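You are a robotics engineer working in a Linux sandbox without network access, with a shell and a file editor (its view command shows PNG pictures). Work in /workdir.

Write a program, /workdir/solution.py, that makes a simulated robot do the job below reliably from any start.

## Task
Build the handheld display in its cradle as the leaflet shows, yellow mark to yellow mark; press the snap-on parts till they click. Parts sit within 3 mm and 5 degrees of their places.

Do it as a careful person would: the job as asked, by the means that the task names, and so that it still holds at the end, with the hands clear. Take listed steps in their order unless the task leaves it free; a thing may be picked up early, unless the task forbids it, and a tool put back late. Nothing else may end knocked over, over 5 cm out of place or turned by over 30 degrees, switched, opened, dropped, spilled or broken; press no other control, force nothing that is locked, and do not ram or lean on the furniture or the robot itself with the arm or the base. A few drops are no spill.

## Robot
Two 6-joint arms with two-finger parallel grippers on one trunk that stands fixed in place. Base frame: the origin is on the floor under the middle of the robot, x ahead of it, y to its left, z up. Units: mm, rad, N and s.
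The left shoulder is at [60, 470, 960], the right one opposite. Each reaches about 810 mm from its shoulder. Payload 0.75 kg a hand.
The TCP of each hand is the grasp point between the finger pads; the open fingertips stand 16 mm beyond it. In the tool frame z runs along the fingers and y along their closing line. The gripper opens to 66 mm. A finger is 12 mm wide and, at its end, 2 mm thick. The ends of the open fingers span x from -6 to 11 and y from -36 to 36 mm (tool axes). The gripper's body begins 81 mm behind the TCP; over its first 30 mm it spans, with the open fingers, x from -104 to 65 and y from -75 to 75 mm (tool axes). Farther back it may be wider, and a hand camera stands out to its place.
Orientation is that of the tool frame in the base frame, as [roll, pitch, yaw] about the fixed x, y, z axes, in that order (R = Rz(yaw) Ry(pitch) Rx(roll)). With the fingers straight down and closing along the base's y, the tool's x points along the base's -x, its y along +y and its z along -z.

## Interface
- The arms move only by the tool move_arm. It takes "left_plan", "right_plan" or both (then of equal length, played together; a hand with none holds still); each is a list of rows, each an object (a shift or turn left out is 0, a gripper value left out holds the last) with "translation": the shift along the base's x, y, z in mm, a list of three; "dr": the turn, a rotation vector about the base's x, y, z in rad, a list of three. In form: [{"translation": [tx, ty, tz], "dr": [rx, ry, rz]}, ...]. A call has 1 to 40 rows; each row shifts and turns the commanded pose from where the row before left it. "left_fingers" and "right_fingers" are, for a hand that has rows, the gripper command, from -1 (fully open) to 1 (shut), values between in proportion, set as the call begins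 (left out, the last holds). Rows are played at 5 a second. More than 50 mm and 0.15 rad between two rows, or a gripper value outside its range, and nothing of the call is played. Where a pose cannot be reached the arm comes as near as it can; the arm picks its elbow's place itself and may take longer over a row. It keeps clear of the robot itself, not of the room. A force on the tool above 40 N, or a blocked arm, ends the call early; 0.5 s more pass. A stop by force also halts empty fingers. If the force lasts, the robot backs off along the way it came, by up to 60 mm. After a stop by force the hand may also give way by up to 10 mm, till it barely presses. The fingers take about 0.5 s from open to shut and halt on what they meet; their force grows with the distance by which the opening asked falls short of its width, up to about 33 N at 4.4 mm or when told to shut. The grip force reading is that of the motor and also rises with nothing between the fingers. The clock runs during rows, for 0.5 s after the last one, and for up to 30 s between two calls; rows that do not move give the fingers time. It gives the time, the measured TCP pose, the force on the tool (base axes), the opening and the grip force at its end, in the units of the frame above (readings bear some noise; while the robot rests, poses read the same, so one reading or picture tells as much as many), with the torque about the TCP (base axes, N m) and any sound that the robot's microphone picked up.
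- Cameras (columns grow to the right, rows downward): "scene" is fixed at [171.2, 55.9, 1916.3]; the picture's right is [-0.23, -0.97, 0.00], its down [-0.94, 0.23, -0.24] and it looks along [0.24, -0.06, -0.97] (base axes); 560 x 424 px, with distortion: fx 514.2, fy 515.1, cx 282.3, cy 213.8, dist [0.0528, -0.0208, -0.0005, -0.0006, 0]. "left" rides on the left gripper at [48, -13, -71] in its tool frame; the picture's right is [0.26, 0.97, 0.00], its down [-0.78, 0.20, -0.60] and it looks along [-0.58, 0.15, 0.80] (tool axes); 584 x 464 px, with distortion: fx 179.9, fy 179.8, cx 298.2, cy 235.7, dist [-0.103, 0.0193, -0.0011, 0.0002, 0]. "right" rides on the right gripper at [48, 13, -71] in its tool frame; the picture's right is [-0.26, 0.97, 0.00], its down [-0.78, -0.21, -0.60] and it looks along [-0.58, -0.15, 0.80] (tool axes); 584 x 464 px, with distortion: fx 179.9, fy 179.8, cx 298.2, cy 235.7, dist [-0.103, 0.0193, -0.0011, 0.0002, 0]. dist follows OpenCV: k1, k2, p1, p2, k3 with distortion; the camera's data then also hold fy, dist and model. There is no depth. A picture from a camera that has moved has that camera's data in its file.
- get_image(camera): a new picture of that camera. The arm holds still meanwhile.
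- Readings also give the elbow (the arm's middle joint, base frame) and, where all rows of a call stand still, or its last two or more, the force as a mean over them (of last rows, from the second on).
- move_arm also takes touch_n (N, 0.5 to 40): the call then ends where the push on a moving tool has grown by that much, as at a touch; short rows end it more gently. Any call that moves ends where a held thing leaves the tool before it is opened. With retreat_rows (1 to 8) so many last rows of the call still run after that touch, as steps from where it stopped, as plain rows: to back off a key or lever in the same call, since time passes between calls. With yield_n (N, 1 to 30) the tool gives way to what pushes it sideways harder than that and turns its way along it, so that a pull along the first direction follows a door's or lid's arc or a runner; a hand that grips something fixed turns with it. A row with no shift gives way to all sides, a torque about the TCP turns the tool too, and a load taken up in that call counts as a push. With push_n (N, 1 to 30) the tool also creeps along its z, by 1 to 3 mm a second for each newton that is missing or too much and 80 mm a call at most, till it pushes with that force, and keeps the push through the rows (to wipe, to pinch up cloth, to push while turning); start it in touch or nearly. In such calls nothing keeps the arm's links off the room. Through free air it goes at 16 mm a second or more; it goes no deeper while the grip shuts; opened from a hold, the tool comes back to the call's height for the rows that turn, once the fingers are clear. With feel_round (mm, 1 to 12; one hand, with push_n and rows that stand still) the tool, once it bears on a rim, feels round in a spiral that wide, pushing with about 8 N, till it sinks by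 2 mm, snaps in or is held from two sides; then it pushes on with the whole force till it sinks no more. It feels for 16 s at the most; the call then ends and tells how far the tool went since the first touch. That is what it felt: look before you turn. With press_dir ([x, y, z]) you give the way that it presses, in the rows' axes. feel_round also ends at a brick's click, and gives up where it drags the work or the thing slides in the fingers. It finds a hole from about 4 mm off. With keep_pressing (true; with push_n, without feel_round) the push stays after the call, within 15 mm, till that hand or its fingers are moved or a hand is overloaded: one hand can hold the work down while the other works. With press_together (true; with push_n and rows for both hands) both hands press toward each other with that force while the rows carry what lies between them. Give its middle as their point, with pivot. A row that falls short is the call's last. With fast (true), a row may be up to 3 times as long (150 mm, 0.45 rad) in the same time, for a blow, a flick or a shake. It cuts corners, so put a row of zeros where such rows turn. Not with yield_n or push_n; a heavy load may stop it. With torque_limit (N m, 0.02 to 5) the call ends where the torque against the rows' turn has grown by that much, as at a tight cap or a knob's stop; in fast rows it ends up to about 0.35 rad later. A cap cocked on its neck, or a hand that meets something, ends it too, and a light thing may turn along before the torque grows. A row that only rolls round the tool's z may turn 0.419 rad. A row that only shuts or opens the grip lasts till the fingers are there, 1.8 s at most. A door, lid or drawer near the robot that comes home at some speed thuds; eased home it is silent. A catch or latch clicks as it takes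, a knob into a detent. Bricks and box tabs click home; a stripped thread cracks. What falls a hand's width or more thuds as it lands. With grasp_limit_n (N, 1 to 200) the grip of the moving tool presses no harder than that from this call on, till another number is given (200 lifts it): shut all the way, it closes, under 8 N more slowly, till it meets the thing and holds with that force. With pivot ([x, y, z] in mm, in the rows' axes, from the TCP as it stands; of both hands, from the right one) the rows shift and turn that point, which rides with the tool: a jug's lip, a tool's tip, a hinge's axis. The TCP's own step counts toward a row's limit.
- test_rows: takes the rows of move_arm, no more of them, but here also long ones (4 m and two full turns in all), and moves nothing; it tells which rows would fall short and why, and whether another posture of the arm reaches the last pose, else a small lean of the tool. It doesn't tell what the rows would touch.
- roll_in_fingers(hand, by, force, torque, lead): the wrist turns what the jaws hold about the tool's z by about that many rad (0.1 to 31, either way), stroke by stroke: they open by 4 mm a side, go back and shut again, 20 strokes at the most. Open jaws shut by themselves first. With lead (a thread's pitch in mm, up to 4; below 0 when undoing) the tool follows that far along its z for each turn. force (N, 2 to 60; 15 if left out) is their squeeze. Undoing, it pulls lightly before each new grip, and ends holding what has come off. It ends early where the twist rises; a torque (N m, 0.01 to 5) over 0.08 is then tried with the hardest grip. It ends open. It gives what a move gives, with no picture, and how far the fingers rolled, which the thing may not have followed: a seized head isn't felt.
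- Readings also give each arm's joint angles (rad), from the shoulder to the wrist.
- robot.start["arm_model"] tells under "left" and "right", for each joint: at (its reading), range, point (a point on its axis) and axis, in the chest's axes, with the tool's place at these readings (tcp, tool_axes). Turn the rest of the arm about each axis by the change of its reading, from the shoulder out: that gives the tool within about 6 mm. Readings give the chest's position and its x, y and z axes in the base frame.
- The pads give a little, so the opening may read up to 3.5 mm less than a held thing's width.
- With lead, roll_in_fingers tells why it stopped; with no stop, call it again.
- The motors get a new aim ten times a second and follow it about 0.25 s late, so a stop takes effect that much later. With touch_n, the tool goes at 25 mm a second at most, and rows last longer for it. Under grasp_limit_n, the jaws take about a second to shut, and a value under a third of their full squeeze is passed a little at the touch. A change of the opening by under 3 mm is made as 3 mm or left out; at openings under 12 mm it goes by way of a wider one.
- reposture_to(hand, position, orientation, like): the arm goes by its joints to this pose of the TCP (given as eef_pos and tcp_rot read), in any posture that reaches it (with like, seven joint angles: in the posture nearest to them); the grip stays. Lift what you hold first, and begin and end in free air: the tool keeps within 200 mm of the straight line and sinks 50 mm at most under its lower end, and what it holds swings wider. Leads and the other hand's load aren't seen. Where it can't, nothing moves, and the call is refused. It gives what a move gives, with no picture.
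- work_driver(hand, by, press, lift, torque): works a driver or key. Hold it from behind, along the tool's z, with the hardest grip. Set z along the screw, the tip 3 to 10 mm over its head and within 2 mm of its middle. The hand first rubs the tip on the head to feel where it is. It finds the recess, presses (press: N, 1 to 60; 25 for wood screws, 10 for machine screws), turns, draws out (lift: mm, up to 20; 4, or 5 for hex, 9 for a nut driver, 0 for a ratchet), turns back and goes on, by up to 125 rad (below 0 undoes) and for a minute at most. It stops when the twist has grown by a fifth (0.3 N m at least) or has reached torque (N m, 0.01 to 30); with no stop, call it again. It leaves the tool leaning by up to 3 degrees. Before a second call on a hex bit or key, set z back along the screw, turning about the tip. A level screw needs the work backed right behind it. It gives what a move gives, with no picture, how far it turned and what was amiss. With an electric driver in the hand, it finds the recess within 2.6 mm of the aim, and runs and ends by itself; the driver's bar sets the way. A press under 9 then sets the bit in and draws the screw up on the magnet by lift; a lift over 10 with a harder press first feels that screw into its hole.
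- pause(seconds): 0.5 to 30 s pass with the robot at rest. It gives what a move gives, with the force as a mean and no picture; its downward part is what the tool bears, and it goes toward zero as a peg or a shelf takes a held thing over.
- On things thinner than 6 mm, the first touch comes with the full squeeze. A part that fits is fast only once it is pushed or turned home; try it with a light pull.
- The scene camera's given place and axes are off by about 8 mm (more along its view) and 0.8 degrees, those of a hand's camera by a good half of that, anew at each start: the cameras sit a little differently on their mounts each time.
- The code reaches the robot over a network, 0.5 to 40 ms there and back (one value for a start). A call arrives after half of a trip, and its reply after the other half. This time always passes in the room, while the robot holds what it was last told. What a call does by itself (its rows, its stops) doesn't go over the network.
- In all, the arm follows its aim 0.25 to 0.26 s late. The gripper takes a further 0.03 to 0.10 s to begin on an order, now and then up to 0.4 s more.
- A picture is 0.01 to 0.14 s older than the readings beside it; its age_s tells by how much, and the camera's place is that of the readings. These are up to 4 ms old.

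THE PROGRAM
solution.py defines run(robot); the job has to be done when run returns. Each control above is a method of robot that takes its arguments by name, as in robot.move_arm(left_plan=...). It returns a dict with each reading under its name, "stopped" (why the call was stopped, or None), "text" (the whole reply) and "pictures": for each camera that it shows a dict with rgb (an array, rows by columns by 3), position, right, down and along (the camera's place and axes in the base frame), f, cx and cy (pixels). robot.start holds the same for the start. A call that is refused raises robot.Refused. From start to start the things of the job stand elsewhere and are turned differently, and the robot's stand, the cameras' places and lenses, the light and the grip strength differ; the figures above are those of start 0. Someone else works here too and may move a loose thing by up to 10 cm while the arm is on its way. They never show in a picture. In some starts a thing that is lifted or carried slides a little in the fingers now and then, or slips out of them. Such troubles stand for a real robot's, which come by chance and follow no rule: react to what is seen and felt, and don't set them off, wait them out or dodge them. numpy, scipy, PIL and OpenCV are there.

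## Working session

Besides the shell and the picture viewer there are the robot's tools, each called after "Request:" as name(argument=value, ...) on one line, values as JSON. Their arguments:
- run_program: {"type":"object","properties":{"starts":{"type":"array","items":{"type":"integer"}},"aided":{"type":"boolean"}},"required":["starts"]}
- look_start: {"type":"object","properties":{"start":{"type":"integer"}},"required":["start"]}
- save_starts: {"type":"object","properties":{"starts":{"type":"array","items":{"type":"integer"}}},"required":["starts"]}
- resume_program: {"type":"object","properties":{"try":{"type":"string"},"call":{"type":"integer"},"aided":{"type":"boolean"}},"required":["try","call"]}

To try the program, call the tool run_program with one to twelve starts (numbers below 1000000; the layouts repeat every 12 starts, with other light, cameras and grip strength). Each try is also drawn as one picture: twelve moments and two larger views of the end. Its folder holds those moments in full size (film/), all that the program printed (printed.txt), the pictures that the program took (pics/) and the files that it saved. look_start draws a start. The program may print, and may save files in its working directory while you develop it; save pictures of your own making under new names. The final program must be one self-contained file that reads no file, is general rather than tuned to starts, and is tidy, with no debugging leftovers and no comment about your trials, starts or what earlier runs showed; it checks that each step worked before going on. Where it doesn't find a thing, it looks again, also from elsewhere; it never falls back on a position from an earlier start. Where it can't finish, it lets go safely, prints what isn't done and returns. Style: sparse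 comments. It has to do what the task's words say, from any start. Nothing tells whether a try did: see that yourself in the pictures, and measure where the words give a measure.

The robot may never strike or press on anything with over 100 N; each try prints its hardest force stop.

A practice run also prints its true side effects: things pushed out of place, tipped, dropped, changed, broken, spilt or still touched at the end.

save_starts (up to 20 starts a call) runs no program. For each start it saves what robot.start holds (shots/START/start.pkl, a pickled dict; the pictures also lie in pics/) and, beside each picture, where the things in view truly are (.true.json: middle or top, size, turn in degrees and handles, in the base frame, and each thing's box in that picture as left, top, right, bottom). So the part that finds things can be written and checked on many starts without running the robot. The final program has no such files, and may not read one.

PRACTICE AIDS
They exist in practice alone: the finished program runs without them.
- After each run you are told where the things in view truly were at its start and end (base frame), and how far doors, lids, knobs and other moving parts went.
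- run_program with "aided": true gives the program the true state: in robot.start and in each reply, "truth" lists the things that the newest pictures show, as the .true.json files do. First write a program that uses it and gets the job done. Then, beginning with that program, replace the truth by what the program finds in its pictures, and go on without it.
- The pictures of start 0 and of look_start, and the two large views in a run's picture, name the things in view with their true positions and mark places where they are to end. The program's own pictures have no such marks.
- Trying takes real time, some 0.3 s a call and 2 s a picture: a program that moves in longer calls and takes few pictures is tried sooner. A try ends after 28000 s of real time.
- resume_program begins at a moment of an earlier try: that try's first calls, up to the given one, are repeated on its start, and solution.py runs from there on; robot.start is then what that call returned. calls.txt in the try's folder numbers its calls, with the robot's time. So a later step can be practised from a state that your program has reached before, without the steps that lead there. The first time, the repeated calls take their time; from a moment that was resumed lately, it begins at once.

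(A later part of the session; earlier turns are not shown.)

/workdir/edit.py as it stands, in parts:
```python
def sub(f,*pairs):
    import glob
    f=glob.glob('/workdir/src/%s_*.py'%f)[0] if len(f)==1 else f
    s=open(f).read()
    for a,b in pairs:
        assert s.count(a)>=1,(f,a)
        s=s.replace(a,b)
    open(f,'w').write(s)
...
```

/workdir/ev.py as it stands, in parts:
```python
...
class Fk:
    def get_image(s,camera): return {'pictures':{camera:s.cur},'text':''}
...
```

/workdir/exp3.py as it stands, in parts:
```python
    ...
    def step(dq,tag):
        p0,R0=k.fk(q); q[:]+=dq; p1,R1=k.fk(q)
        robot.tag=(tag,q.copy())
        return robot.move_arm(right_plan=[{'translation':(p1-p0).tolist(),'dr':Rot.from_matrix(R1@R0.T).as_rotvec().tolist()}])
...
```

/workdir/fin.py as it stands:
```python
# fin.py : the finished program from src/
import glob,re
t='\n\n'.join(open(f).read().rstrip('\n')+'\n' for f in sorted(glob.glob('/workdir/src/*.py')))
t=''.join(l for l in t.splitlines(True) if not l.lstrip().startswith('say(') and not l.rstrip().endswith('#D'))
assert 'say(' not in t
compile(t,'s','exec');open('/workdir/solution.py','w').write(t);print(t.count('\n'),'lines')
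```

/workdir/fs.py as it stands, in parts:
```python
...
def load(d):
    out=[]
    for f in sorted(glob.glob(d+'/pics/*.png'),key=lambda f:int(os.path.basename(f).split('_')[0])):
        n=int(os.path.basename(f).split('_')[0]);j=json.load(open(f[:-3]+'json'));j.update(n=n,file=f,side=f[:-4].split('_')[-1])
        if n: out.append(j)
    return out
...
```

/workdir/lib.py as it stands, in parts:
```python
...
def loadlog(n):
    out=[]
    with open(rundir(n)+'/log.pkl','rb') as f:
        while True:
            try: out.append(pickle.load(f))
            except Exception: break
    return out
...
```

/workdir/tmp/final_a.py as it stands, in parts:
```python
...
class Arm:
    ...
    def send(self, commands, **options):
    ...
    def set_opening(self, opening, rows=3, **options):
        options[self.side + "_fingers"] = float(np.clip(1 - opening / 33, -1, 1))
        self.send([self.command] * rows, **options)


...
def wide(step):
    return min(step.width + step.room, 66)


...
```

```bash
cd /workdir && cat > rel.py <<'E'
from lib import *
import sys,re,os
out=[]
for d in sorted(glob.glob('/workdir/runs/04[014]_*')):
    L=loadlog(d)
    cps={}
    for p in glob.glob(d+'/cp_*.pkl'):
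        cps[pickle.load(open(p,'rb'))]=int(re.findall(r'cp_(\d+)',p)[0])
    prev=None;step=-1
    for k,(i,name,tag,a,r) in enumerate(L):
        if i-1 in cps: step=cps[i-1]
        if 'left_eef_pos' not in r: continue
        for s in ('left','right'):
            if s+'_fingers' in a and prev is not None:
                ask=(1-a[s+'_fingers'])*33
                out.append((os.path.basename(d),i,step,s,round(ask,1),prev[s+'_gripper_width'],prev[s+'_grip_force'],r[s+'_gripper_width'],r[s+'_grip_force'],prev[s+'_eef_pos'][2],round(r[s+'_eef_pos'][2]-prev[s+'_eef_pos'][2],1),prev[s+'_contact_force'][2],r[s+'_contact_force'][2],a.get('grasp_limit_n')))
        prev=r
pickle.dump(out,open('tmp/rel.pkl','wb'))
E
python3 rel.py; python3 - <<'E'
import pickle,numpy as np
out=pickle.load(open('/workdir/tmp/rel.pkl','rb'))
for o in out:
    if o[2]==1 and abs(o[4]-35)<0.2: print(o)
E
```

```text
('040_start156', 161, 1, 'right', 35.0, 26.5, 18.4, 35.4, 0.1, 773.6, 0.1, 7.2, -0.3, None)
('040_start157', 209, 1, 'right', 35.0, 26.4, 19.0, 35.4, 0.0, 773.0, -4.4, 5.1, 1.7, None)
('040_start158', 164, 1, 'right', 35.0, 26.4, 18.1, 35.4, 0.1, 775.6, 0.1, 7.9, -0.4, None)
('040_start159', 186, 1, 'right', 35.0, 26.4, 18.4, 35.4, 0.0, 773.9, 0.3, 8.5, -0.3, None)
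('040_start160', 177, 1, 'right', 35.0, 26.4, 18.4, 35.4, 0.1, 781.0, -3.6, 7.6, 2.3, None)
('040_start161', 188, 1, 'left', 35.0, 26.4, 18.1, 35.4, 0.0, 776.5, 0.5, 7.7, 2.7, None)
('040_start162', 153, 1, 'right', 35.0, 26.2, 17.8, 35.4, 0.1, 773.3, -3.9, 6.6, 2.6, None)
('040_start163', 131, 1, 'right', 35.0, 26.5, 18.5, 35.3, 0.1, 780.8, -1.2, 10.7, 6.0, None)
('041_start164', 136, 1, 'right', 35.0, 26.4, 18.8, 35.5, 0.2, 775.5, 0.2, 5.5, 0.1, None)
('041_start165', 148, 1, 'right', 35.0, 26.2, 18.8, 35.4, 0.0, 775.5, 0.1, 9.1, -0.5, None)
('041_start166', 130, 1, 'right', 35.0, 26.4, 18.0, 35.3, 0.0, 781.6, -4.2, 7.2, 2.7, None)
('041_start167', 128, 1, 'right', 35.0, 26.4, 18.9, 35.4, 0.1, 779.4, -3.0, 4.7, 1.8, None)
('041_start168', 137, 1, 'right', 35.0, 26.4, 18.6, 35.3, 0.0, 773.6, 0.0, 5.8, -0.5, None)
('041_start169', 128, 1, 'right', 35.0, 26.5, 19.1, 35.5, 0.1, 772.7, -4.5, 5.7, 2.6, None)
('041_start170', 122, 1, 'right', 35.0, 26.3, 18.5, 35.3, 0.1, 774.7, 0.0, 7.0, 0.5, None)
('041_start171', 174, 1, 'right', 35.0, 26.2, 17.7, 35.2, 0.1, 774.9, 0.1, 7.1, -0.8, None)
('041_start172', 128, 1, 'right', 35.0, 26.2, 19.2, 35.3, 0.2, 780.2, -3.2, 11.3, 7.8, None)
('041_start173', 130, 1, 'right', 35.0, 26.4, 19.0, 35.4, 0.1, 775.4, 0.0, 6.3, -0.1, None)
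('041_start174', 135, 1, 'right', 35.0, 26.5, 17.4, 35.5, 0.2, 772.2, -2.6, 3.9, 2.4, None)
('041_start175', 135, 1, 'right', 35.0, 26.5, 18.5, 35.2, 0.1, 780.8, -3.7, 9.4, 5.6, None)
('044_start176', 131, 1, 'right', 35.0, 26.4, 18.7, 35.4, 0.1, 776.3, 0.0, 6.8, 0.0, None)
('044_start177', 129, 1, 'right', 35.0, 26.4, 18.4, 35.4, 0.1, 773.2, 0.1, 6.7, 0.5, None)
('044_start178', 161, 1, 'right', 35.0, 26.5, 18.6, 35.3, 0.1, 781.6, -4.3, 7.4, 3.7, None)
('044_start179', 222, 1, 'right', 35.0, 26.3, 17.5, 34.8, 0.0, 777.3, 0.2, 9.7, 8.7, None)
('044_start180', 125, 1, 'right', 35.0, 26.5, 17.0, 35.4, 0.0, 773.1, 0.0, 5.3, 0.3, None)
('044_start181', 128, 1, 'right', 35.0, 26.4, 17.2, 35.5, 0.4, 772.9, -4.7, 7.4, 2.3, None)
('044_start182', 127, 1, 'right', 35.0, 26.4, 17.5, 35.5, 0.1, 773.8, 0.0, 9.2, -0.8, None)
('044_start183', 133, 1, 'right', 35.0, 26.2, 18.2, 35.3, 0.0, 774.8, 0.3, 5.5, -0.3, None)
('044_start184', 165, 1, 'right', 35.0, 26.4, 18.7, 35.4, 0.1, 783.1, -5.5, 6.3, 2.1, None)
('044_start185', 129, 1, 'right', 35.0, 26.4, 18.8, 35.3, 0.0, 774.4, 0.4, 9.4, 0.6, None)
('044_start186', 126, 1, 'right', 35.0, 26.2, 17.6, 35.2, 0.2, 772.9, -4.7, 10.2, 2.5, None)
('044_start187', 130, 1, 'right', 35.0, 26.5, 18.7, 35.4, 0.0, 781.1, -3.9, 7.0, 3.8, None)
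```

```bash
cd /workdir && ls runs/048_start198 | head -20; sed -n 120,150p runs/048_start198/calls.txt | cut -c1-220; for d in 049 050 051 052 053; do echo == $d; head -c 1500 runs/${d}_start198/printed.txt; done
```

```text
calls.txt
film
film.png
pics
printed.txt
solution.py
120 384.0 s move_arm
121 384.7 s move_arm
122 385.4 s move_arm
123 386.2 s move_arm
124 386.9 s move_arm
125 387.6 s move_arm
126 388.4 s move_arm
127 389.1 s move_arm
128 389.8 s move_arm
129 390.5 s move_arm
130 393.0 s move_arm
131 395.1 s move_arm
132 396.9 s move_arm
133 398.4 s move_arm
134 399.1 s move_arm
135 399.8 s move_arm
136 400.6 s move_arm
137 401.3 s move_arm
138 402.1 s move_arm
139 403.2 s move_arm
140 405.3 s move_arm
141 407.2 s move_arm
142 408.0 s reposture_to
143 409.7 s move_arm
144 411.2 s move_arm
145 412.0 s move_arm
146 412.7 s move_arm
147 413.4 s move_arm
148 414.2 s move_arm
149 414.9 s move_arm
150 416.0 s move_arm
== 049
{'right_eef_pos': [498.6, -46.8, 801.5], 'right_tcp_rot': [-3.117, -0.381, 1.393], 'right_contact_force': [0.1, 0.4, -5.9], 'right_ft_torque': [0.13, -0.11, -0.03], 'right_gripper_width': 33.6, 'right_grip_force': 27.1, 'right_elbow': [273.1, -297.1, 1095.0]} None
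[('round speaker', [501.0, -41.0, 792.0], 1)]
[('back shell', [500.0, -11.0, 795.0], 1), ('round speaker', [501.0, -41.0, 792.0], 1)]
== 050
{'right_eef_pos': [497.0, -45.0, 804.6], 'right_tcp_rot': [3.063, -0.515, 1.44], 'right_contact_force': [3.4, 3.4, -5.8], 'right_ft_torque': [0.09, -0.07, -0.06], 'right_gripper_width': 33.6, 'right_grip_force': 19.9, 'right_elbow': [263.1, -306.1, 1120.0]} None
[('round speaker', [501.0, -38.0, 796.0], 3)]
[('back shell', [501.0, -9.0, 798.0], 3), ('round speaker', [501.0, -38.0, 796.0], 3)]
== 051
{'right_eef_pos': [500.9, -45.0, 806.5], 'right_tcp_rot': [3.105, -0.485, 1.429], 'right_contact_force': [9.9, 7.9, -4.9], 'right_ft_torque': [-0.03, 0.14, 0.06], 'right_gripper_width': 33.4, 'right_grip_force': 19.7, 'right_elbow': [268.1, -305.1, 1111.0]} None
[('round speaker', [505.0, -38.0, 798.0], 5)]
[('back shell', [504.0, -9.0, 798.0], 5), ('round speaker', [505.0, -38.0, 798.0], 5)]
== 052
{'right_eef_pos': [499.7, -45.0, 773.3], 'right_tcp_rot': [-3.121, -0.402, 1.384], 'right_contact_force': [-14.6, -10.9, 7.0], 'right_ft_torque': [0.12, -0.15, -0.03], 'right_gripper_width': 26.2, 'right_grip_force': 18.9, 'right_elbow': [278.1, -294.1, 1083.0]} None
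[('round speaker', [501.0, -39.0, 760.0], 5)]
[('back shell', [501.0, -10.0, 762.0], 0), ('round speaker', [501.0, -39.0, 760.0], 5)]
== 053
{'right_eef_pos': [499.2, -45.3, 768.0], 'right_tcp_rot': [-3.117, -0.393, 1.391], 'right_contact_force': [-8.8, -6.9, 4.5], 'right_mean force': [-12.77, -9.49, 3.67], 'right_ft_torque': [0.1, 0.07, 0.09], 'right_gripper_width': 33.6, 'right_grip_force': 27.5, 'right_elbow': [278.9, -293.0, 1079.2]} None
[('round speaker', [501.0, -39.0, 759.0], 0)]
[('back shell', [500.0, -9.0, 762.0], 0), ('round speaker', [501.0, -39.0, 759.0], 0)]
```

```bash
cd /workdir && cat > solution.py <<'E'
def run(robot):
    def show(tag,r):
        print(tag,r['right_eef_pos'],r['right_contact_force'],r['right_gripper_width'],r['right_grip_force'],r['stopped'],[(t['name'],t['centre'],t.get('tilt')) for t in r.get('truth',[]) if 'shell' in t['name'] or 'speaker' in t['name']])
    show('start',robot.start)
    Z=[{'translation':[0,0,0]}]
    show('hold',robot.move_arm(right_plan=Z*5))
    for w in (38,41):
        show('open %d'%w,robot.move_arm(right_plan=Z*5,right_fingers=1-w/33))
    show('up',robot.move_arm(right_plan=[{'translation':[0,0,8]}]*5))
    robot.get_image(camera='right')
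E
```

```text
(no output)
```

Request:
resume_program(try="048_start198", call=130, aided=true)

```text
start 198: the program ran to its end; ended at 404 s after 5 calls; force stops 0; side effects: none; picture: runs/054_start198/film.png
truly, at the start (base frame, mm): back shell middle [423.0, -239.0, 752.0], turned -105.0 degrees; round speaker middle [503.0, -395.0, 745.0], turned -77.0 degrees; white spacer middle [619.0, -227.0, 752.0], turned -88.0 degrees; white spacer middle [621.0, -279.0, 752.0], turned -88.0 degrees; white spacer middle [622.0, -331.0, 752.0], turned -88.0 degrees; white spacer middle [624.0, -383.0, 752.0], turned -88.0 degrees; circuit board middle [432.0, 340.0, 771.0], turned -65.0 degrees; light guide middle [494.0, 413.0, 758.0], turned -70.0 degrees; diffuser middle [530.0, 328.0, 757.0], turned -67.0 degrees; black screen middle [567.0, 244.0, 758.0], turned -64.0 degrees; battery middle [444.0, -396.0, 745.0], turned -76.0 degrees; backlight frame middle [490.0, 207.0, 763.0], turned -67.0 degrees; steel bezel middle [608.0, 362.0, 756.0], turned -67.0 degrees; front cover middle [525.0, -284.0, 751.0], turned -94.0 degrees; red key cap middle [669.0, -226.0, 752.0], turned -88.0 degrees; yellow key cap middle [671.0, -278.0, 752.0], turned -88.0 degrees
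truly, at the end (base frame, mm): back shell middle [500.0, -11.0, 762.0], turned -90.0 degrees; round speaker middle [500.0, -41.0, 759.0], turned -46.0 degrees; white spacer middle [619.0, -227.0, 752.0], turned -88.0 degrees; white spacer middle [621.0, -279.0, 752.0], turned -88.0 degrees; white spacer middle [622.0, -331.0, 752.0], turned -88.0 degrees; white spacer middle [624.0, -383.0, 752.0], turned -88.0 degrees; circuit board middle [432.0, 340.0, 771.0], turned -65.0 degrees; light guide middle [494.0, 413.0, 758.0], turned -70.0 degrees; diffuser middle [530.0, 328.0, 757.0], turned -67.0 degrees; black screen middle [567.0, 244.0, 758.0], turned -64.0 degrees; battery middle [444.0, -396.0, 745.0], turned -76.0 degrees; backlight frame middle [490.0, 207.0, 763.0], turned -67.0 degrees; steel bezel middle [608.0, 362.0, 756.0], turned -67.0 degrees; front cover middle [525.0, -284.0, 751.0], turned -94.0 degrees; red key cap middle [669.0, -226.0, 752.0], turned -88.0 degrees; yellow key cap middle [671.0, -278.0, 752.0], turned -88.0 degrees
start [499.2, -45.3, 768.0] [-8.8, -6.9, 4.5] 33.6 27.5 None [('back shell', [500.0, -9.0, 762.0], 0), ('round speaker', [501.0, -39.0, 759.0], 0)]
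hold [499.3, -45.3, 768.0] [-7.8, -5.1, 4.2] 33.6 27.6 None [('back shell', [500.0, -9.0, 762.0], 0), ('round speaker', [501.0, -39.0, 759.0], 0)]
open 38 [499.6, -45.2, 768.4] [-5.6, -3.3, 4.7] 36.9 0.1 None [('back shell', [501.0, -9.0, 763.0], 3), ('round speaker', [501.0, -40.0, 760.0], 3)]
open 41 [499.7, -45.1, 768.4] [-7.9, -5.5, 6.4] 36.9 0.0 None [('back shell', [501.0, -9.0, 763.0], 3), ('round speaker', [501.0, -40.0, 760.0], 3)]
up [495.3, -50.6, 778.8] [-2.2, -1.6, -3.9] 40.9 0.0 None [('back shell', [500.0, -11.0, 762.0], 0), ('round speaker', [500.0, -41.0, 759.0], 0)]
```

```bash
cd /workdir && python3 - <<'E'
import pickle,numpy as np,collections
out=pickle.load(open('/workdir/tmp/rel.pkl','rb'))
G=collections.defaultdict(list)
for o in out:
    if o[13] is None and o[6]>2: G[(o[2],o[4])].append(o)
for k in sorted(G):
    v=G[k];a=np.array([o[5:13] for o in v],float)
    print(k,len(v),'open after %.1f..%.1f'%(a[:,2].min(),a[:,2].max()),'grip after max %.1f'%a[:,3].max(),'dz %.1f..%.1f'%(a[:,5].min(),a[:,5].max()))
print('closings for touch')
G=collections.defaultdict(list)
for o in out:
    if o[13]==20 and o[7]<3 or o[4] in(41.0,44.0) and o[13]: G[(o[2],o[4])].append(o)
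for k in sorted(G):
    v=G[k];a=np.array([o[5:13] for o in v],float)
    print(k,len(v),'open after %.1f..%.1f'%(a[:,2].min(),a[:,2].max()),'grip after %.1f..%.1f'%(a[:,3].min(),a[:,3].max()))
E
grep -n "def put\b" -A40 src/h_job.py | head -80; grep -n "def set_opening" -B2 -A6 src/f_arm.py; cat edit.py
```

```text
(0, 64.0) 1 open after 64.2..64.2 grip after max 0.1 dz 2.1..2.1
(0, 64.1) 1 open after 64.1..64.1 grip after max 0.1 dz 13.9..13.9
(0, 64.3) 1 open after 64.3..64.3 grip after max 0.1 dz 1.0..1.0
(0, 66.0) 37 open after 65.8..66.1 grip after max 0.2 dz -3.7..1.1
(1, 33.4) 3 open after 33.3..33.3 grip after max 0.1 dz -1.0..2.6
(1, 33.5) 2 open after 33.4..33.5 grip after max 0.0 dz -1.1..24.0
(1, 35.0) 32 open after 34.8..35.5 grip after max 0.4 dz -5.5..0.5
(1, 66.0) 22 open after 65.5..66.1 grip after max 0.2 dz -0.4..3.5
(2, 39.0) 32 open after 37.1..40.1 grip after max 0.1 dz -3.2..1.7
(2, 40.0) 1 open after 40.2..40.2 grip after max 0.0 dz -1.1..-1.1
(2, 40.1) 3 open after 40.1..40.2 grip after max 0.1 dz -1.4..5.0
(2, 40.2) 1 open after 40.1..40.1 grip after max 0.0 dz -0.3..-0.3
(2, 47.5) 1 open after 47.8..47.8 grip after max 0.0 dz -2.7..-2.7
(2, 66.0) 28 open after 65.7..66.1 grip after max 0.2 dz 0.0..5.7
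(3, 17.4) 2 open after 17.4..17.5 grip after max 0.1 dz -0.5..-0.2
(3, 17.6) 1 open after 17.5..17.5 grip after max 0.0 dz -0.9..-0.9
(3, 18.0) 1 open after 18.2..18.2 grip after max 0.1 dz 5.6..5.6
(3, 20.0) 32 open after 19.1..20.5 grip after max 0.2 dz -1.6..1.2
(3, 26.1) 2 open after 26.4..26.5 grip after max 0.2 dz 0.0..0.0
(3, 66.0) 2 open after 65.8..66.0 grip after max 0.0 dz 0.1..1.1
(4, 17.4) 1 open after 17.4..17.4 grip after max 0.1 dz -3.8..-3.8
(4, 17.9) 1 open after 17.9..17.9 grip after max 0.0 dz 0.0..0.0
(4, 20.0) 32 open after 17.9..20.4 grip after max 0.6 dz -3.0..0.8
(4, 26.1) 1 open after 26.4..26.4 grip after max 0.1 dz -0.2..-0.2
(4, 66.0) 2 open after 66.0..66.1 grip after max 0.0 dz -0.2..0.1
(5, 18.1) 3 open after 18.1..18.1 grip after max 0.2 dz -2.1..-0.2
(5, 18.2) 1 open after 18.2..18.2 grip after max 0.0 dz -5.6..-5.6
(5, 20.0) 31 open after 19.0..20.6 grip after max 0.2 dz -0.9..0.8
(5, 26.1) 1 open after 25.9..25.9 grip after max 0.0 dz 0.0..0.0
(5, 66.0) 5 open after 65.6..65.9 grip after max 0.1 dz -1.3..0.0
(6, 17.9) 2 open after 17.7..18.0 grip after max 0.0 dz 1.0..2.0
(6, 18.0) 1 open after 18.0..18.0 grip after max 0.1 dz 2.0..2.0
(6, 18.1) 1 open after 18.1..18.1 grip after max 0.1 dz -1.1..-1.1
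(6, 20.0) 32 open after 19.2..20.5 grip after max 0.3 dz -3.0..1.0
(6, 26.1) 2 open after 26.5..26.5 grip after max 0.5 dz -1.3..-0.7
(6, 66.0) 9 open after 65.5..66.1 grip after max 0.1 dz 0.1..2.0
(7, 52.0) 2 open after 52.0..52.2 grip after max 0.1 dz -17.5..0.0
(7, 52.1) 2 open after 52.1..52.2 grip after max 0.2 dz 0.6..0.7
(7, 52.2) 3 open after 52.0..52.1 grip after max 0.2 dz -5.4..1.2
(7, 54.0) 1 open after 54.1..54.1 grip after max 0.1 dz -1.5..-1.5
(7, 56.0) 31 open after 48.2..56.2 grip after max 0.2 dz -2.9..1.3
(7, 60.0) 3 open after 60.0..60.2 grip after max 0.1 dz -1.7..-0.5
(7, 66.0) 6 open after 65.8..66.1 grip after max 0.1 dz -5.0..2.0
(8, 52.3) 1 open after 52.4..52.4 grip after max 0.0 dz -0.8..-0.8
(8, 52.4) 3 open after 52.3..52.4 grip after max 0.1 dz -15.9..15.6
(8, 52.5) 1 open after 52.5..52.5 grip after max 0.0 dz 0.6..0.6
(8, 52.6) 1 open after 52.4..52.4 grip after max 0.1 dz -3.0..-3.0
(8, 58.0) 28 open after 57.6..58.6 grip after max 0.2 dz -6.9..0.5
(8, 66.0) 26 open after 65.5..66.1 grip after max 0.2 dz 0.0..6.0
(9, 36.1) 1 open after 36.5..36.5 grip after max 0.1 dz 0.7..0.7
(9, 46.3) 1 open after 46.4..46.4 grip after max 0.0 dz -5.4..-5.4
(9, 46.4) 4 open after 46.4..46.4 grip after max 0.2 dz -13.6..5.9
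(9, 46.6) 2 open after 46.5..46.7 grip after max 0.1 dz -3.0..1.9
(9, 54.0) 5 open after 54.0..54.6 grip after max 0.1 dz -2.6..0.4
(9, 56.9) 1 open after 55.3..55.3 grip after max 0.0 dz 0.0..0.0
(9, 58.0) 28 open after 57.5..58.5 grip after max 0.1 dz -6.2..3.6
(9, 58.6) 1 open after 58.5..58.5 grip after max 0.1 dz 0.0..0.0
(9, 66.0) 39 open after 65.5..66.1 grip after max 0.2 dz -0.7..5.8
(10, 54.0) 1 open after 53.9..53.9 grip after max 0.0 dz -0.8..-0.8
(10, 58.0) 29 open after 57.4..58.6 grip after max 0.2 dz -7.6..2.5
(10, 66.0) 29 open after 65.3..66.1 grip after max 0.2 dz -0.6..5.4
(11, 36.2) 1 open after 36.0..36.0 grip after max 0.1 dz 0.0..0.0
(11, 46.4) 1 open after 46.6..46.6 grip after max 0.0 dz -3.5..-3.5
(11, 46.6) 3 open after 46.5..46.6 grip after max 0.1 dz -5.5..-1.5
(11, 46.7) 2 open after 46.7..46.7 grip after max 0.1 dz -2.4..1.9
(11, 54.0) 2 open after 53.7..54.0 grip after max 0.1 dz -1.3..-0.7
(11, 58.0) 27 open after 57.4..58.6 grip after max 0.2 dz -8.5..2.1
(11, 66.0) 29 open after 65.6..66.1 grip after max 0.2 dz -0.7..6.0
(12, 56.6) 1 open after 56.6..56.6 grip after max 0.0 dz 27.5..27.5
(12, 56.7) 2 open after 56.5..56.6 grip after max 0.1 dz -9.2..-1.2
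(12, 60.0) 30 open after 59.5..59.8 grip after max 0.2 dz -5.4..0.5
(12, 64.4) 4 open after 64.6..64.7 grip after max 0.2 dz -0.8..0.0
(13, 64.2) 2 open after 64.2..64.3 grip after max 0.1 dz 1.3..2.1
(13, 64.3) 3 open after 64.2..64.3 grip after max 0.2 dz -7.4..15.8
(13, 66.0) 34 open after 65.9..66.1 grip after max 0.2 dz -8.1..0.7
(14, 18.7) 1 open after 18.7..18.7 grip after max 0.1 dz -5.6..-5.6
(14, 18.8) 1 open after 18.8..18.8 grip after max 0.1 dz -0.1..-0.1
(14, 18.9) 2 open after 18.8..18.9 grip after max 0.1 dz -5.2..32.8
(14, 19.0) 27 open after 18.6..19.2 grip after max 0.2 dz -4.8..0.7
(14, 19.2) 3 open after 19.1..19.2 grip after max 0.1 dz 1.1..17.0
(14, 26.0) 1 open after 25.9..25.9 grip after max 0.0 dz -0.4..-0.4
(14, 26.8) 17 open after 26.5..27.0 grip after max 0.1 dz -6.9..0.5
(14, 26.9) 9 open after 25.9..27.1 grip after max 0.1 dz -1.5..0.3
(14, 66.0) 18 open after 65.7..66.1 grip after max 0.2 dz 0.3..4.5
(15, 19.0) 30 open after 18.6..19.5 grip after max 0.2 dz -6.9..0.6
(15, 19.1) 1 open after 19.0..19.0 grip after max 0.1 dz 2.2..2.2
(15, 19.2) 1 open after 19.0..19.0 grip after max 0.0 dz -0.6..-0.6
(15, 26.0) 1 open after 25.8..25.8 grip after max 0.0 dz -2.0..-2.0
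(15, 26.8) 3 open after 26.8..27.0 grip after max 0.1 dz -1.4..0.5
(15, 26.9) 2 open after 26.7..27.3 grip after max 0.7 dz -1.3..-1.0
(15, 66.0) 15 open after 65.5..66.0 grip after max 0.2 dz -0.1..4.7
(16, 19.0) 28 open after 18.8..19.2 grip after max 0.2 dz -5.1..0.3
(16, 19.2) 3 open after 19.0..19.2 grip after max 0.2 dz -0.1..31.9
(16, 26.0) 1 open after 25.8..25.8 grip after max 0.0 dz -2.1..-2.1
(16, 26.8) 8 open after 26.9..27.1 grip after max 0.2 dz -0.4..0.4
(16, 26.9) 2 open after 26.9..27.4 grip after max 0.2 dz -0.4..-0.2
(16, 66.0) 20 open after 65.5..66.1 grip after max 0.2 dz 0.9..4.2
(17, 27.5) 1 open after 27.7..27.7 grip after max 0.0 dz 15.8..15.8
(17, 27.7) 1 open after 27.6..27.6 grip after max 0.0 dz 0.0..0.0
(17, 28.0) 28 open after 27.5..28.2 grip after max 0.1 dz -6.2..0.4
(17, 28.1) 3 open after 28.1..28.2 grip after max 0.1 dz -3.5..-0.5
(17, 28.2) 1 open after 28.1..28.1 grip after max 0.1 dz 24.7..24.7
(17, 35.5) 7 open after 35.0..35.0 grip after max 0.2 dz -0.5..0.4
(17, 35.7) 3 open after 35.4..36.0 grip after max 0.0 dz -0.6..-0.3
(17, 45.8) 1 open after 45.4..45.4 grip after max 0.1 dz 1.0..1.0
(17, 66.0) 28 open after 65.6..66.1 grip after max 0.2 dz 0.0..5.0
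closings for touch
(1, 0.0) 32 open after 0.0..1.0 grip after 0.0..26.3
(2, 0.0) 32 open after 0.0..0.9 grip after 0.0..10.1
(5, 0.0) 2 open after 0.0..0.0 grip after 2.2..25.5
(6, 0.0) 2 open after 0.0..0.0 grip after 13.3..23.0
(7, 0.0) 1 open after 1.9..1.9 grip after 20.6..20.6
(8, 0.0) 30 open after 0.0..0.0 grip after 0.0..12.1
(9, 0.0) 31 open after 0.0..0.0 grip after 2.7..25.8
(10, 0.0) 30 open after 0.0..0.0 grip after 0.2..26.3
(11, 0.0) 29 open after 0.0..0.0 grip after 0.6..25.9
(12, 41.0) 30 open after 40.5..42.5 grip after 0.0..0.2
(13, 44.0) 29 open after 43.5..44.4 grip after 0.0..0.1
(14, 0.0) 27 open after 0.0..0.7 grip after 0.0..9.5
(15, 0.0) 27 open after 0.0..0.9 grip after 0.0..10.0
(16, 0.0) 26 open after 0.0..0.2 grip after 0.0..12.3
(17, 0.0) 29 open after 0.0..0.0 grip after 0.0..12.5
584:    def put(self, arm, step, thing, turn):
585-        """Brings the held part down on to its seat and lets go; where it meets an edge, it goes up and tries again."""
586-        def goal(height):
587-            return raised(self.entry(arm, step)[0] @ flat(0, 0, 0, turn) @ inv(thing.T), height)
588-
589-        for attempt in range(7):
590-            self.belief.loosen(thing.slot, 0.3 * self.slack(thing) * (attempt > 0))
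591-            self.travel(arm, arm.near(pose((*self.backdrop(thing)[:2], max(CARRY, goal(25)[2, 3])), goal(0)[:3, :3])))
592-            self.check_hold(arm, step)
593-            self.inspect(arm, thing)
594-            for height in (30, 11):
595-                self.travel(arm, goal(step.mouth + height))
596-                self.check_hold(arm, step)
597-                self.inspect(arm, thing, 0.6, loose=False)
598-            say("  hover", untwist(inv(self.seat(step) @ flat(0, 0, 0, turn)) @ thing.pose()) * [1, 1, 1, 1e3, 1e3, 1e3])
599-            T, corner, _ = self.entry(arm, step)
600-            beyond = 1.5 if step.tilt else 0
601-            aside = 0.7 * np.array([np.cos(2.4 * attempt), np.sin(2.4 * attempt), 0]) * (attempt > 1)
602-            point = apply(thing.T @ flat(0, 0, 0, -turn), corner)
603-            left = self.lower(arm, point, apply(T, corner) + aside - (0, 0, beyond), step.mouth - step.leave + beyond,
604-                              0.9 if step.tilt else 0.6)
605-            if step.tilt and left - beyond < step.short + 1:
606-                left = self.slide(arm, step, thing.T @ flat(0, 0, 0, -turn))
607-            self.jostle()
608-            say("  down", untwist(inv(self.seat(step) @ flat(0, 0, 0, turn)) @ thing.pose()) * [1, 1, 1, 1e3, 1e3, 1e3])
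609-            if left < step.short or self.ear.clicked:
610-                self.check_hold(arm, step)
611-                arm.set_opening(step.spread, rows=5)
612-                if self.ear.clicked or arm.opening > step.spread - 4:
613-                    return
614-                # The fingers are caught within a rim, and would lift that part out.
615-                arm.set_opening(0, rows=10, grasp_limit_n=step.squeeze)
616-                step = step._replace(leave=step.leave + 1.5)
617-            self.rise(arm, arm.hand()[2, 3] + 30)
618-        raise Trouble("the %s does not go in" % step.kind)
619-
620-    def settle(self, step, thing, loose):
621-        """From now on the thing is taken to lie in its seat."""
622-        self.jostle()
623-        doubt = spread(thing, 0.8, 1.2, 0.004, 0.02) * (1 if loose else 0.4)
624-        self.reset(thing, self.seat(step), doubt, self.built[step.base])
300-        return [(shape, T @ pose((0, side * self.opening / 2, 0))) for side, shape in zip(SIDES, FINGERS)]
301-
302:    def set_opening(self, opening, rows=3, **options):
303-        options[self.side + "_fingers"] = float(np.clip(1 - opening / 33, -1, 1))
304-        self.send([self.command] * rows, **options)
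305-
306-
def sub(f,*pairs):
    import glob
    f=glob.glob('/workdir/src/%s_*.py'%f)[0] if len(f)==1 else f
    s=open(f).read()
    for a,b in pairs:
        assert s.count(a)>=1,(f,a)
        s=s.replace(a,b)
    open(f,'w').write(s)
def cut(f,a,b,new):
    import glob
    f=glob.glob('/workdir/src/%s_*.py'%f)[0] if len(f)==1 else f
    s=open(f).read();i=s.index(a);j=s.index(b,i) if b else len(s)
    open(f,'w').write(s[:i]+new+s[j:])
```

```bash
cd /workdir && cp -r src tmp/src_v11 && python3 - <<'E'
from edit import sub
sub('f',('''        self.send([self.command] * rows, **options)
''','''        self.send([self.command] * rows, **options)

    def let_go(self, opening):
        """Opens the fingers, and farther if they have sunk round something wider and squeeze that."""
        for extra in (0, 3, 6):
            self.set_opening(opening + extra, rows=5)
            if self.squeeze < 2:
                break
'''),
('''        self.opening = reply[self.side + "_gripper_width"]
''','''        self.opening, self.squeeze = reply[self.side + "_gripper_width"], reply[self.side + "_grip_force"]
'''))
sub('h',('arm.set_opening(step.spread, rows=5)','arm.let_go(step.spread)'),
('arm.set_opening(wide(step), rows=5)','arm.let_go(wide(step))'),
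('''arm.reply[arm.side + "_grip_force"] > 2:
                arm.set_opening(arm.opening + 10, rows=5)''','''arm.squeeze > 2:
                arm.let_go(arm.opening + 10)'''))
E
python3 fin.py && diff tmp/final_a.py solution.py; cat fs.py
```

```text
2026 lines
875c875
<         self.opening = reply[self.side + "_gripper_width"]
---
>         self.opening, self.squeeze = reply[self.side + "_gripper_width"], reply[self.side + "_grip_force"]
1027a1028,1034
>     def let_go(self, opening):
>         """Opens the fingers, and farther if they have sunk round something wider and squeeze that."""
>         for extra in (0, 3, 6):
>             self.set_opening(opening + extra, rows=5)
>             if self.squeeze < 2:
>                 break
> 
1717c1724
<         arm.set_opening(wide(step), rows=5)
---
>         arm.let_go(wide(step))
1758c1765
<                 arm.set_opening(step.spread, rows=5)
---
>                 arm.let_go(step.spread)
1930,1931c1937,1938
<             if arm.opening > 2 and arm.reply[arm.side + "_grip_force"] > 2:
<                 arm.set_opening(arm.opening + 10, rows=5)
---
>             if arm.opening > 2 and arm.squeeze > 2:
>                 arm.let_go(arm.opening + 10)
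# fs.py RUN_start from to [step] : contact sheet of a clean run's pictures
import sys,glob,json,os,cv2,numpy as np
from lib import sheet
def load(d):
    out=[]
    for f in sorted(glob.glob(d+'/pics/*.png'),key=lambda f:int(os.path.basename(f).split('_')[0])):
        n=int(os.path.basename(f).split('_')[0]);j=json.load(open(f[:-3]+'json'));j.update(n=n,file=f,side=f[:-4].split('_')[-1])
        if n: out.append(j)
    return out
def rgb(j): return cv2.imread(j['file'])[...,::-1].copy()
if __name__=='__main__':
    d=glob.glob('runs/'+sys.argv[1]+'*')[0];a,b=map(int,sys.argv[2:4]);st=int(sys.argv[4]) if len(sys.argv)>4 else 1
    ims=[]
    for j in [j for j in load(d) if a<=j['n']<=b][::st][:30]:
        im=cv2.resize(rgb(j)[:380,40:540],None,fx=.55,fy=.55,interpolation=cv2.INTER_AREA);cv2.putText(im,'%d %s'%(j['n'],j['side'][0]),(3,16),0,.55,(255,255,0),2);ims.append(im)
    sheet(ims,6,'tmp/a.png')
```

```bash
cd /workdir && cp solution.py tmp/final_b.py && python3 -B -c "import solution" && awk 'length>120' solution.py | wc -l
```

```text
0
```

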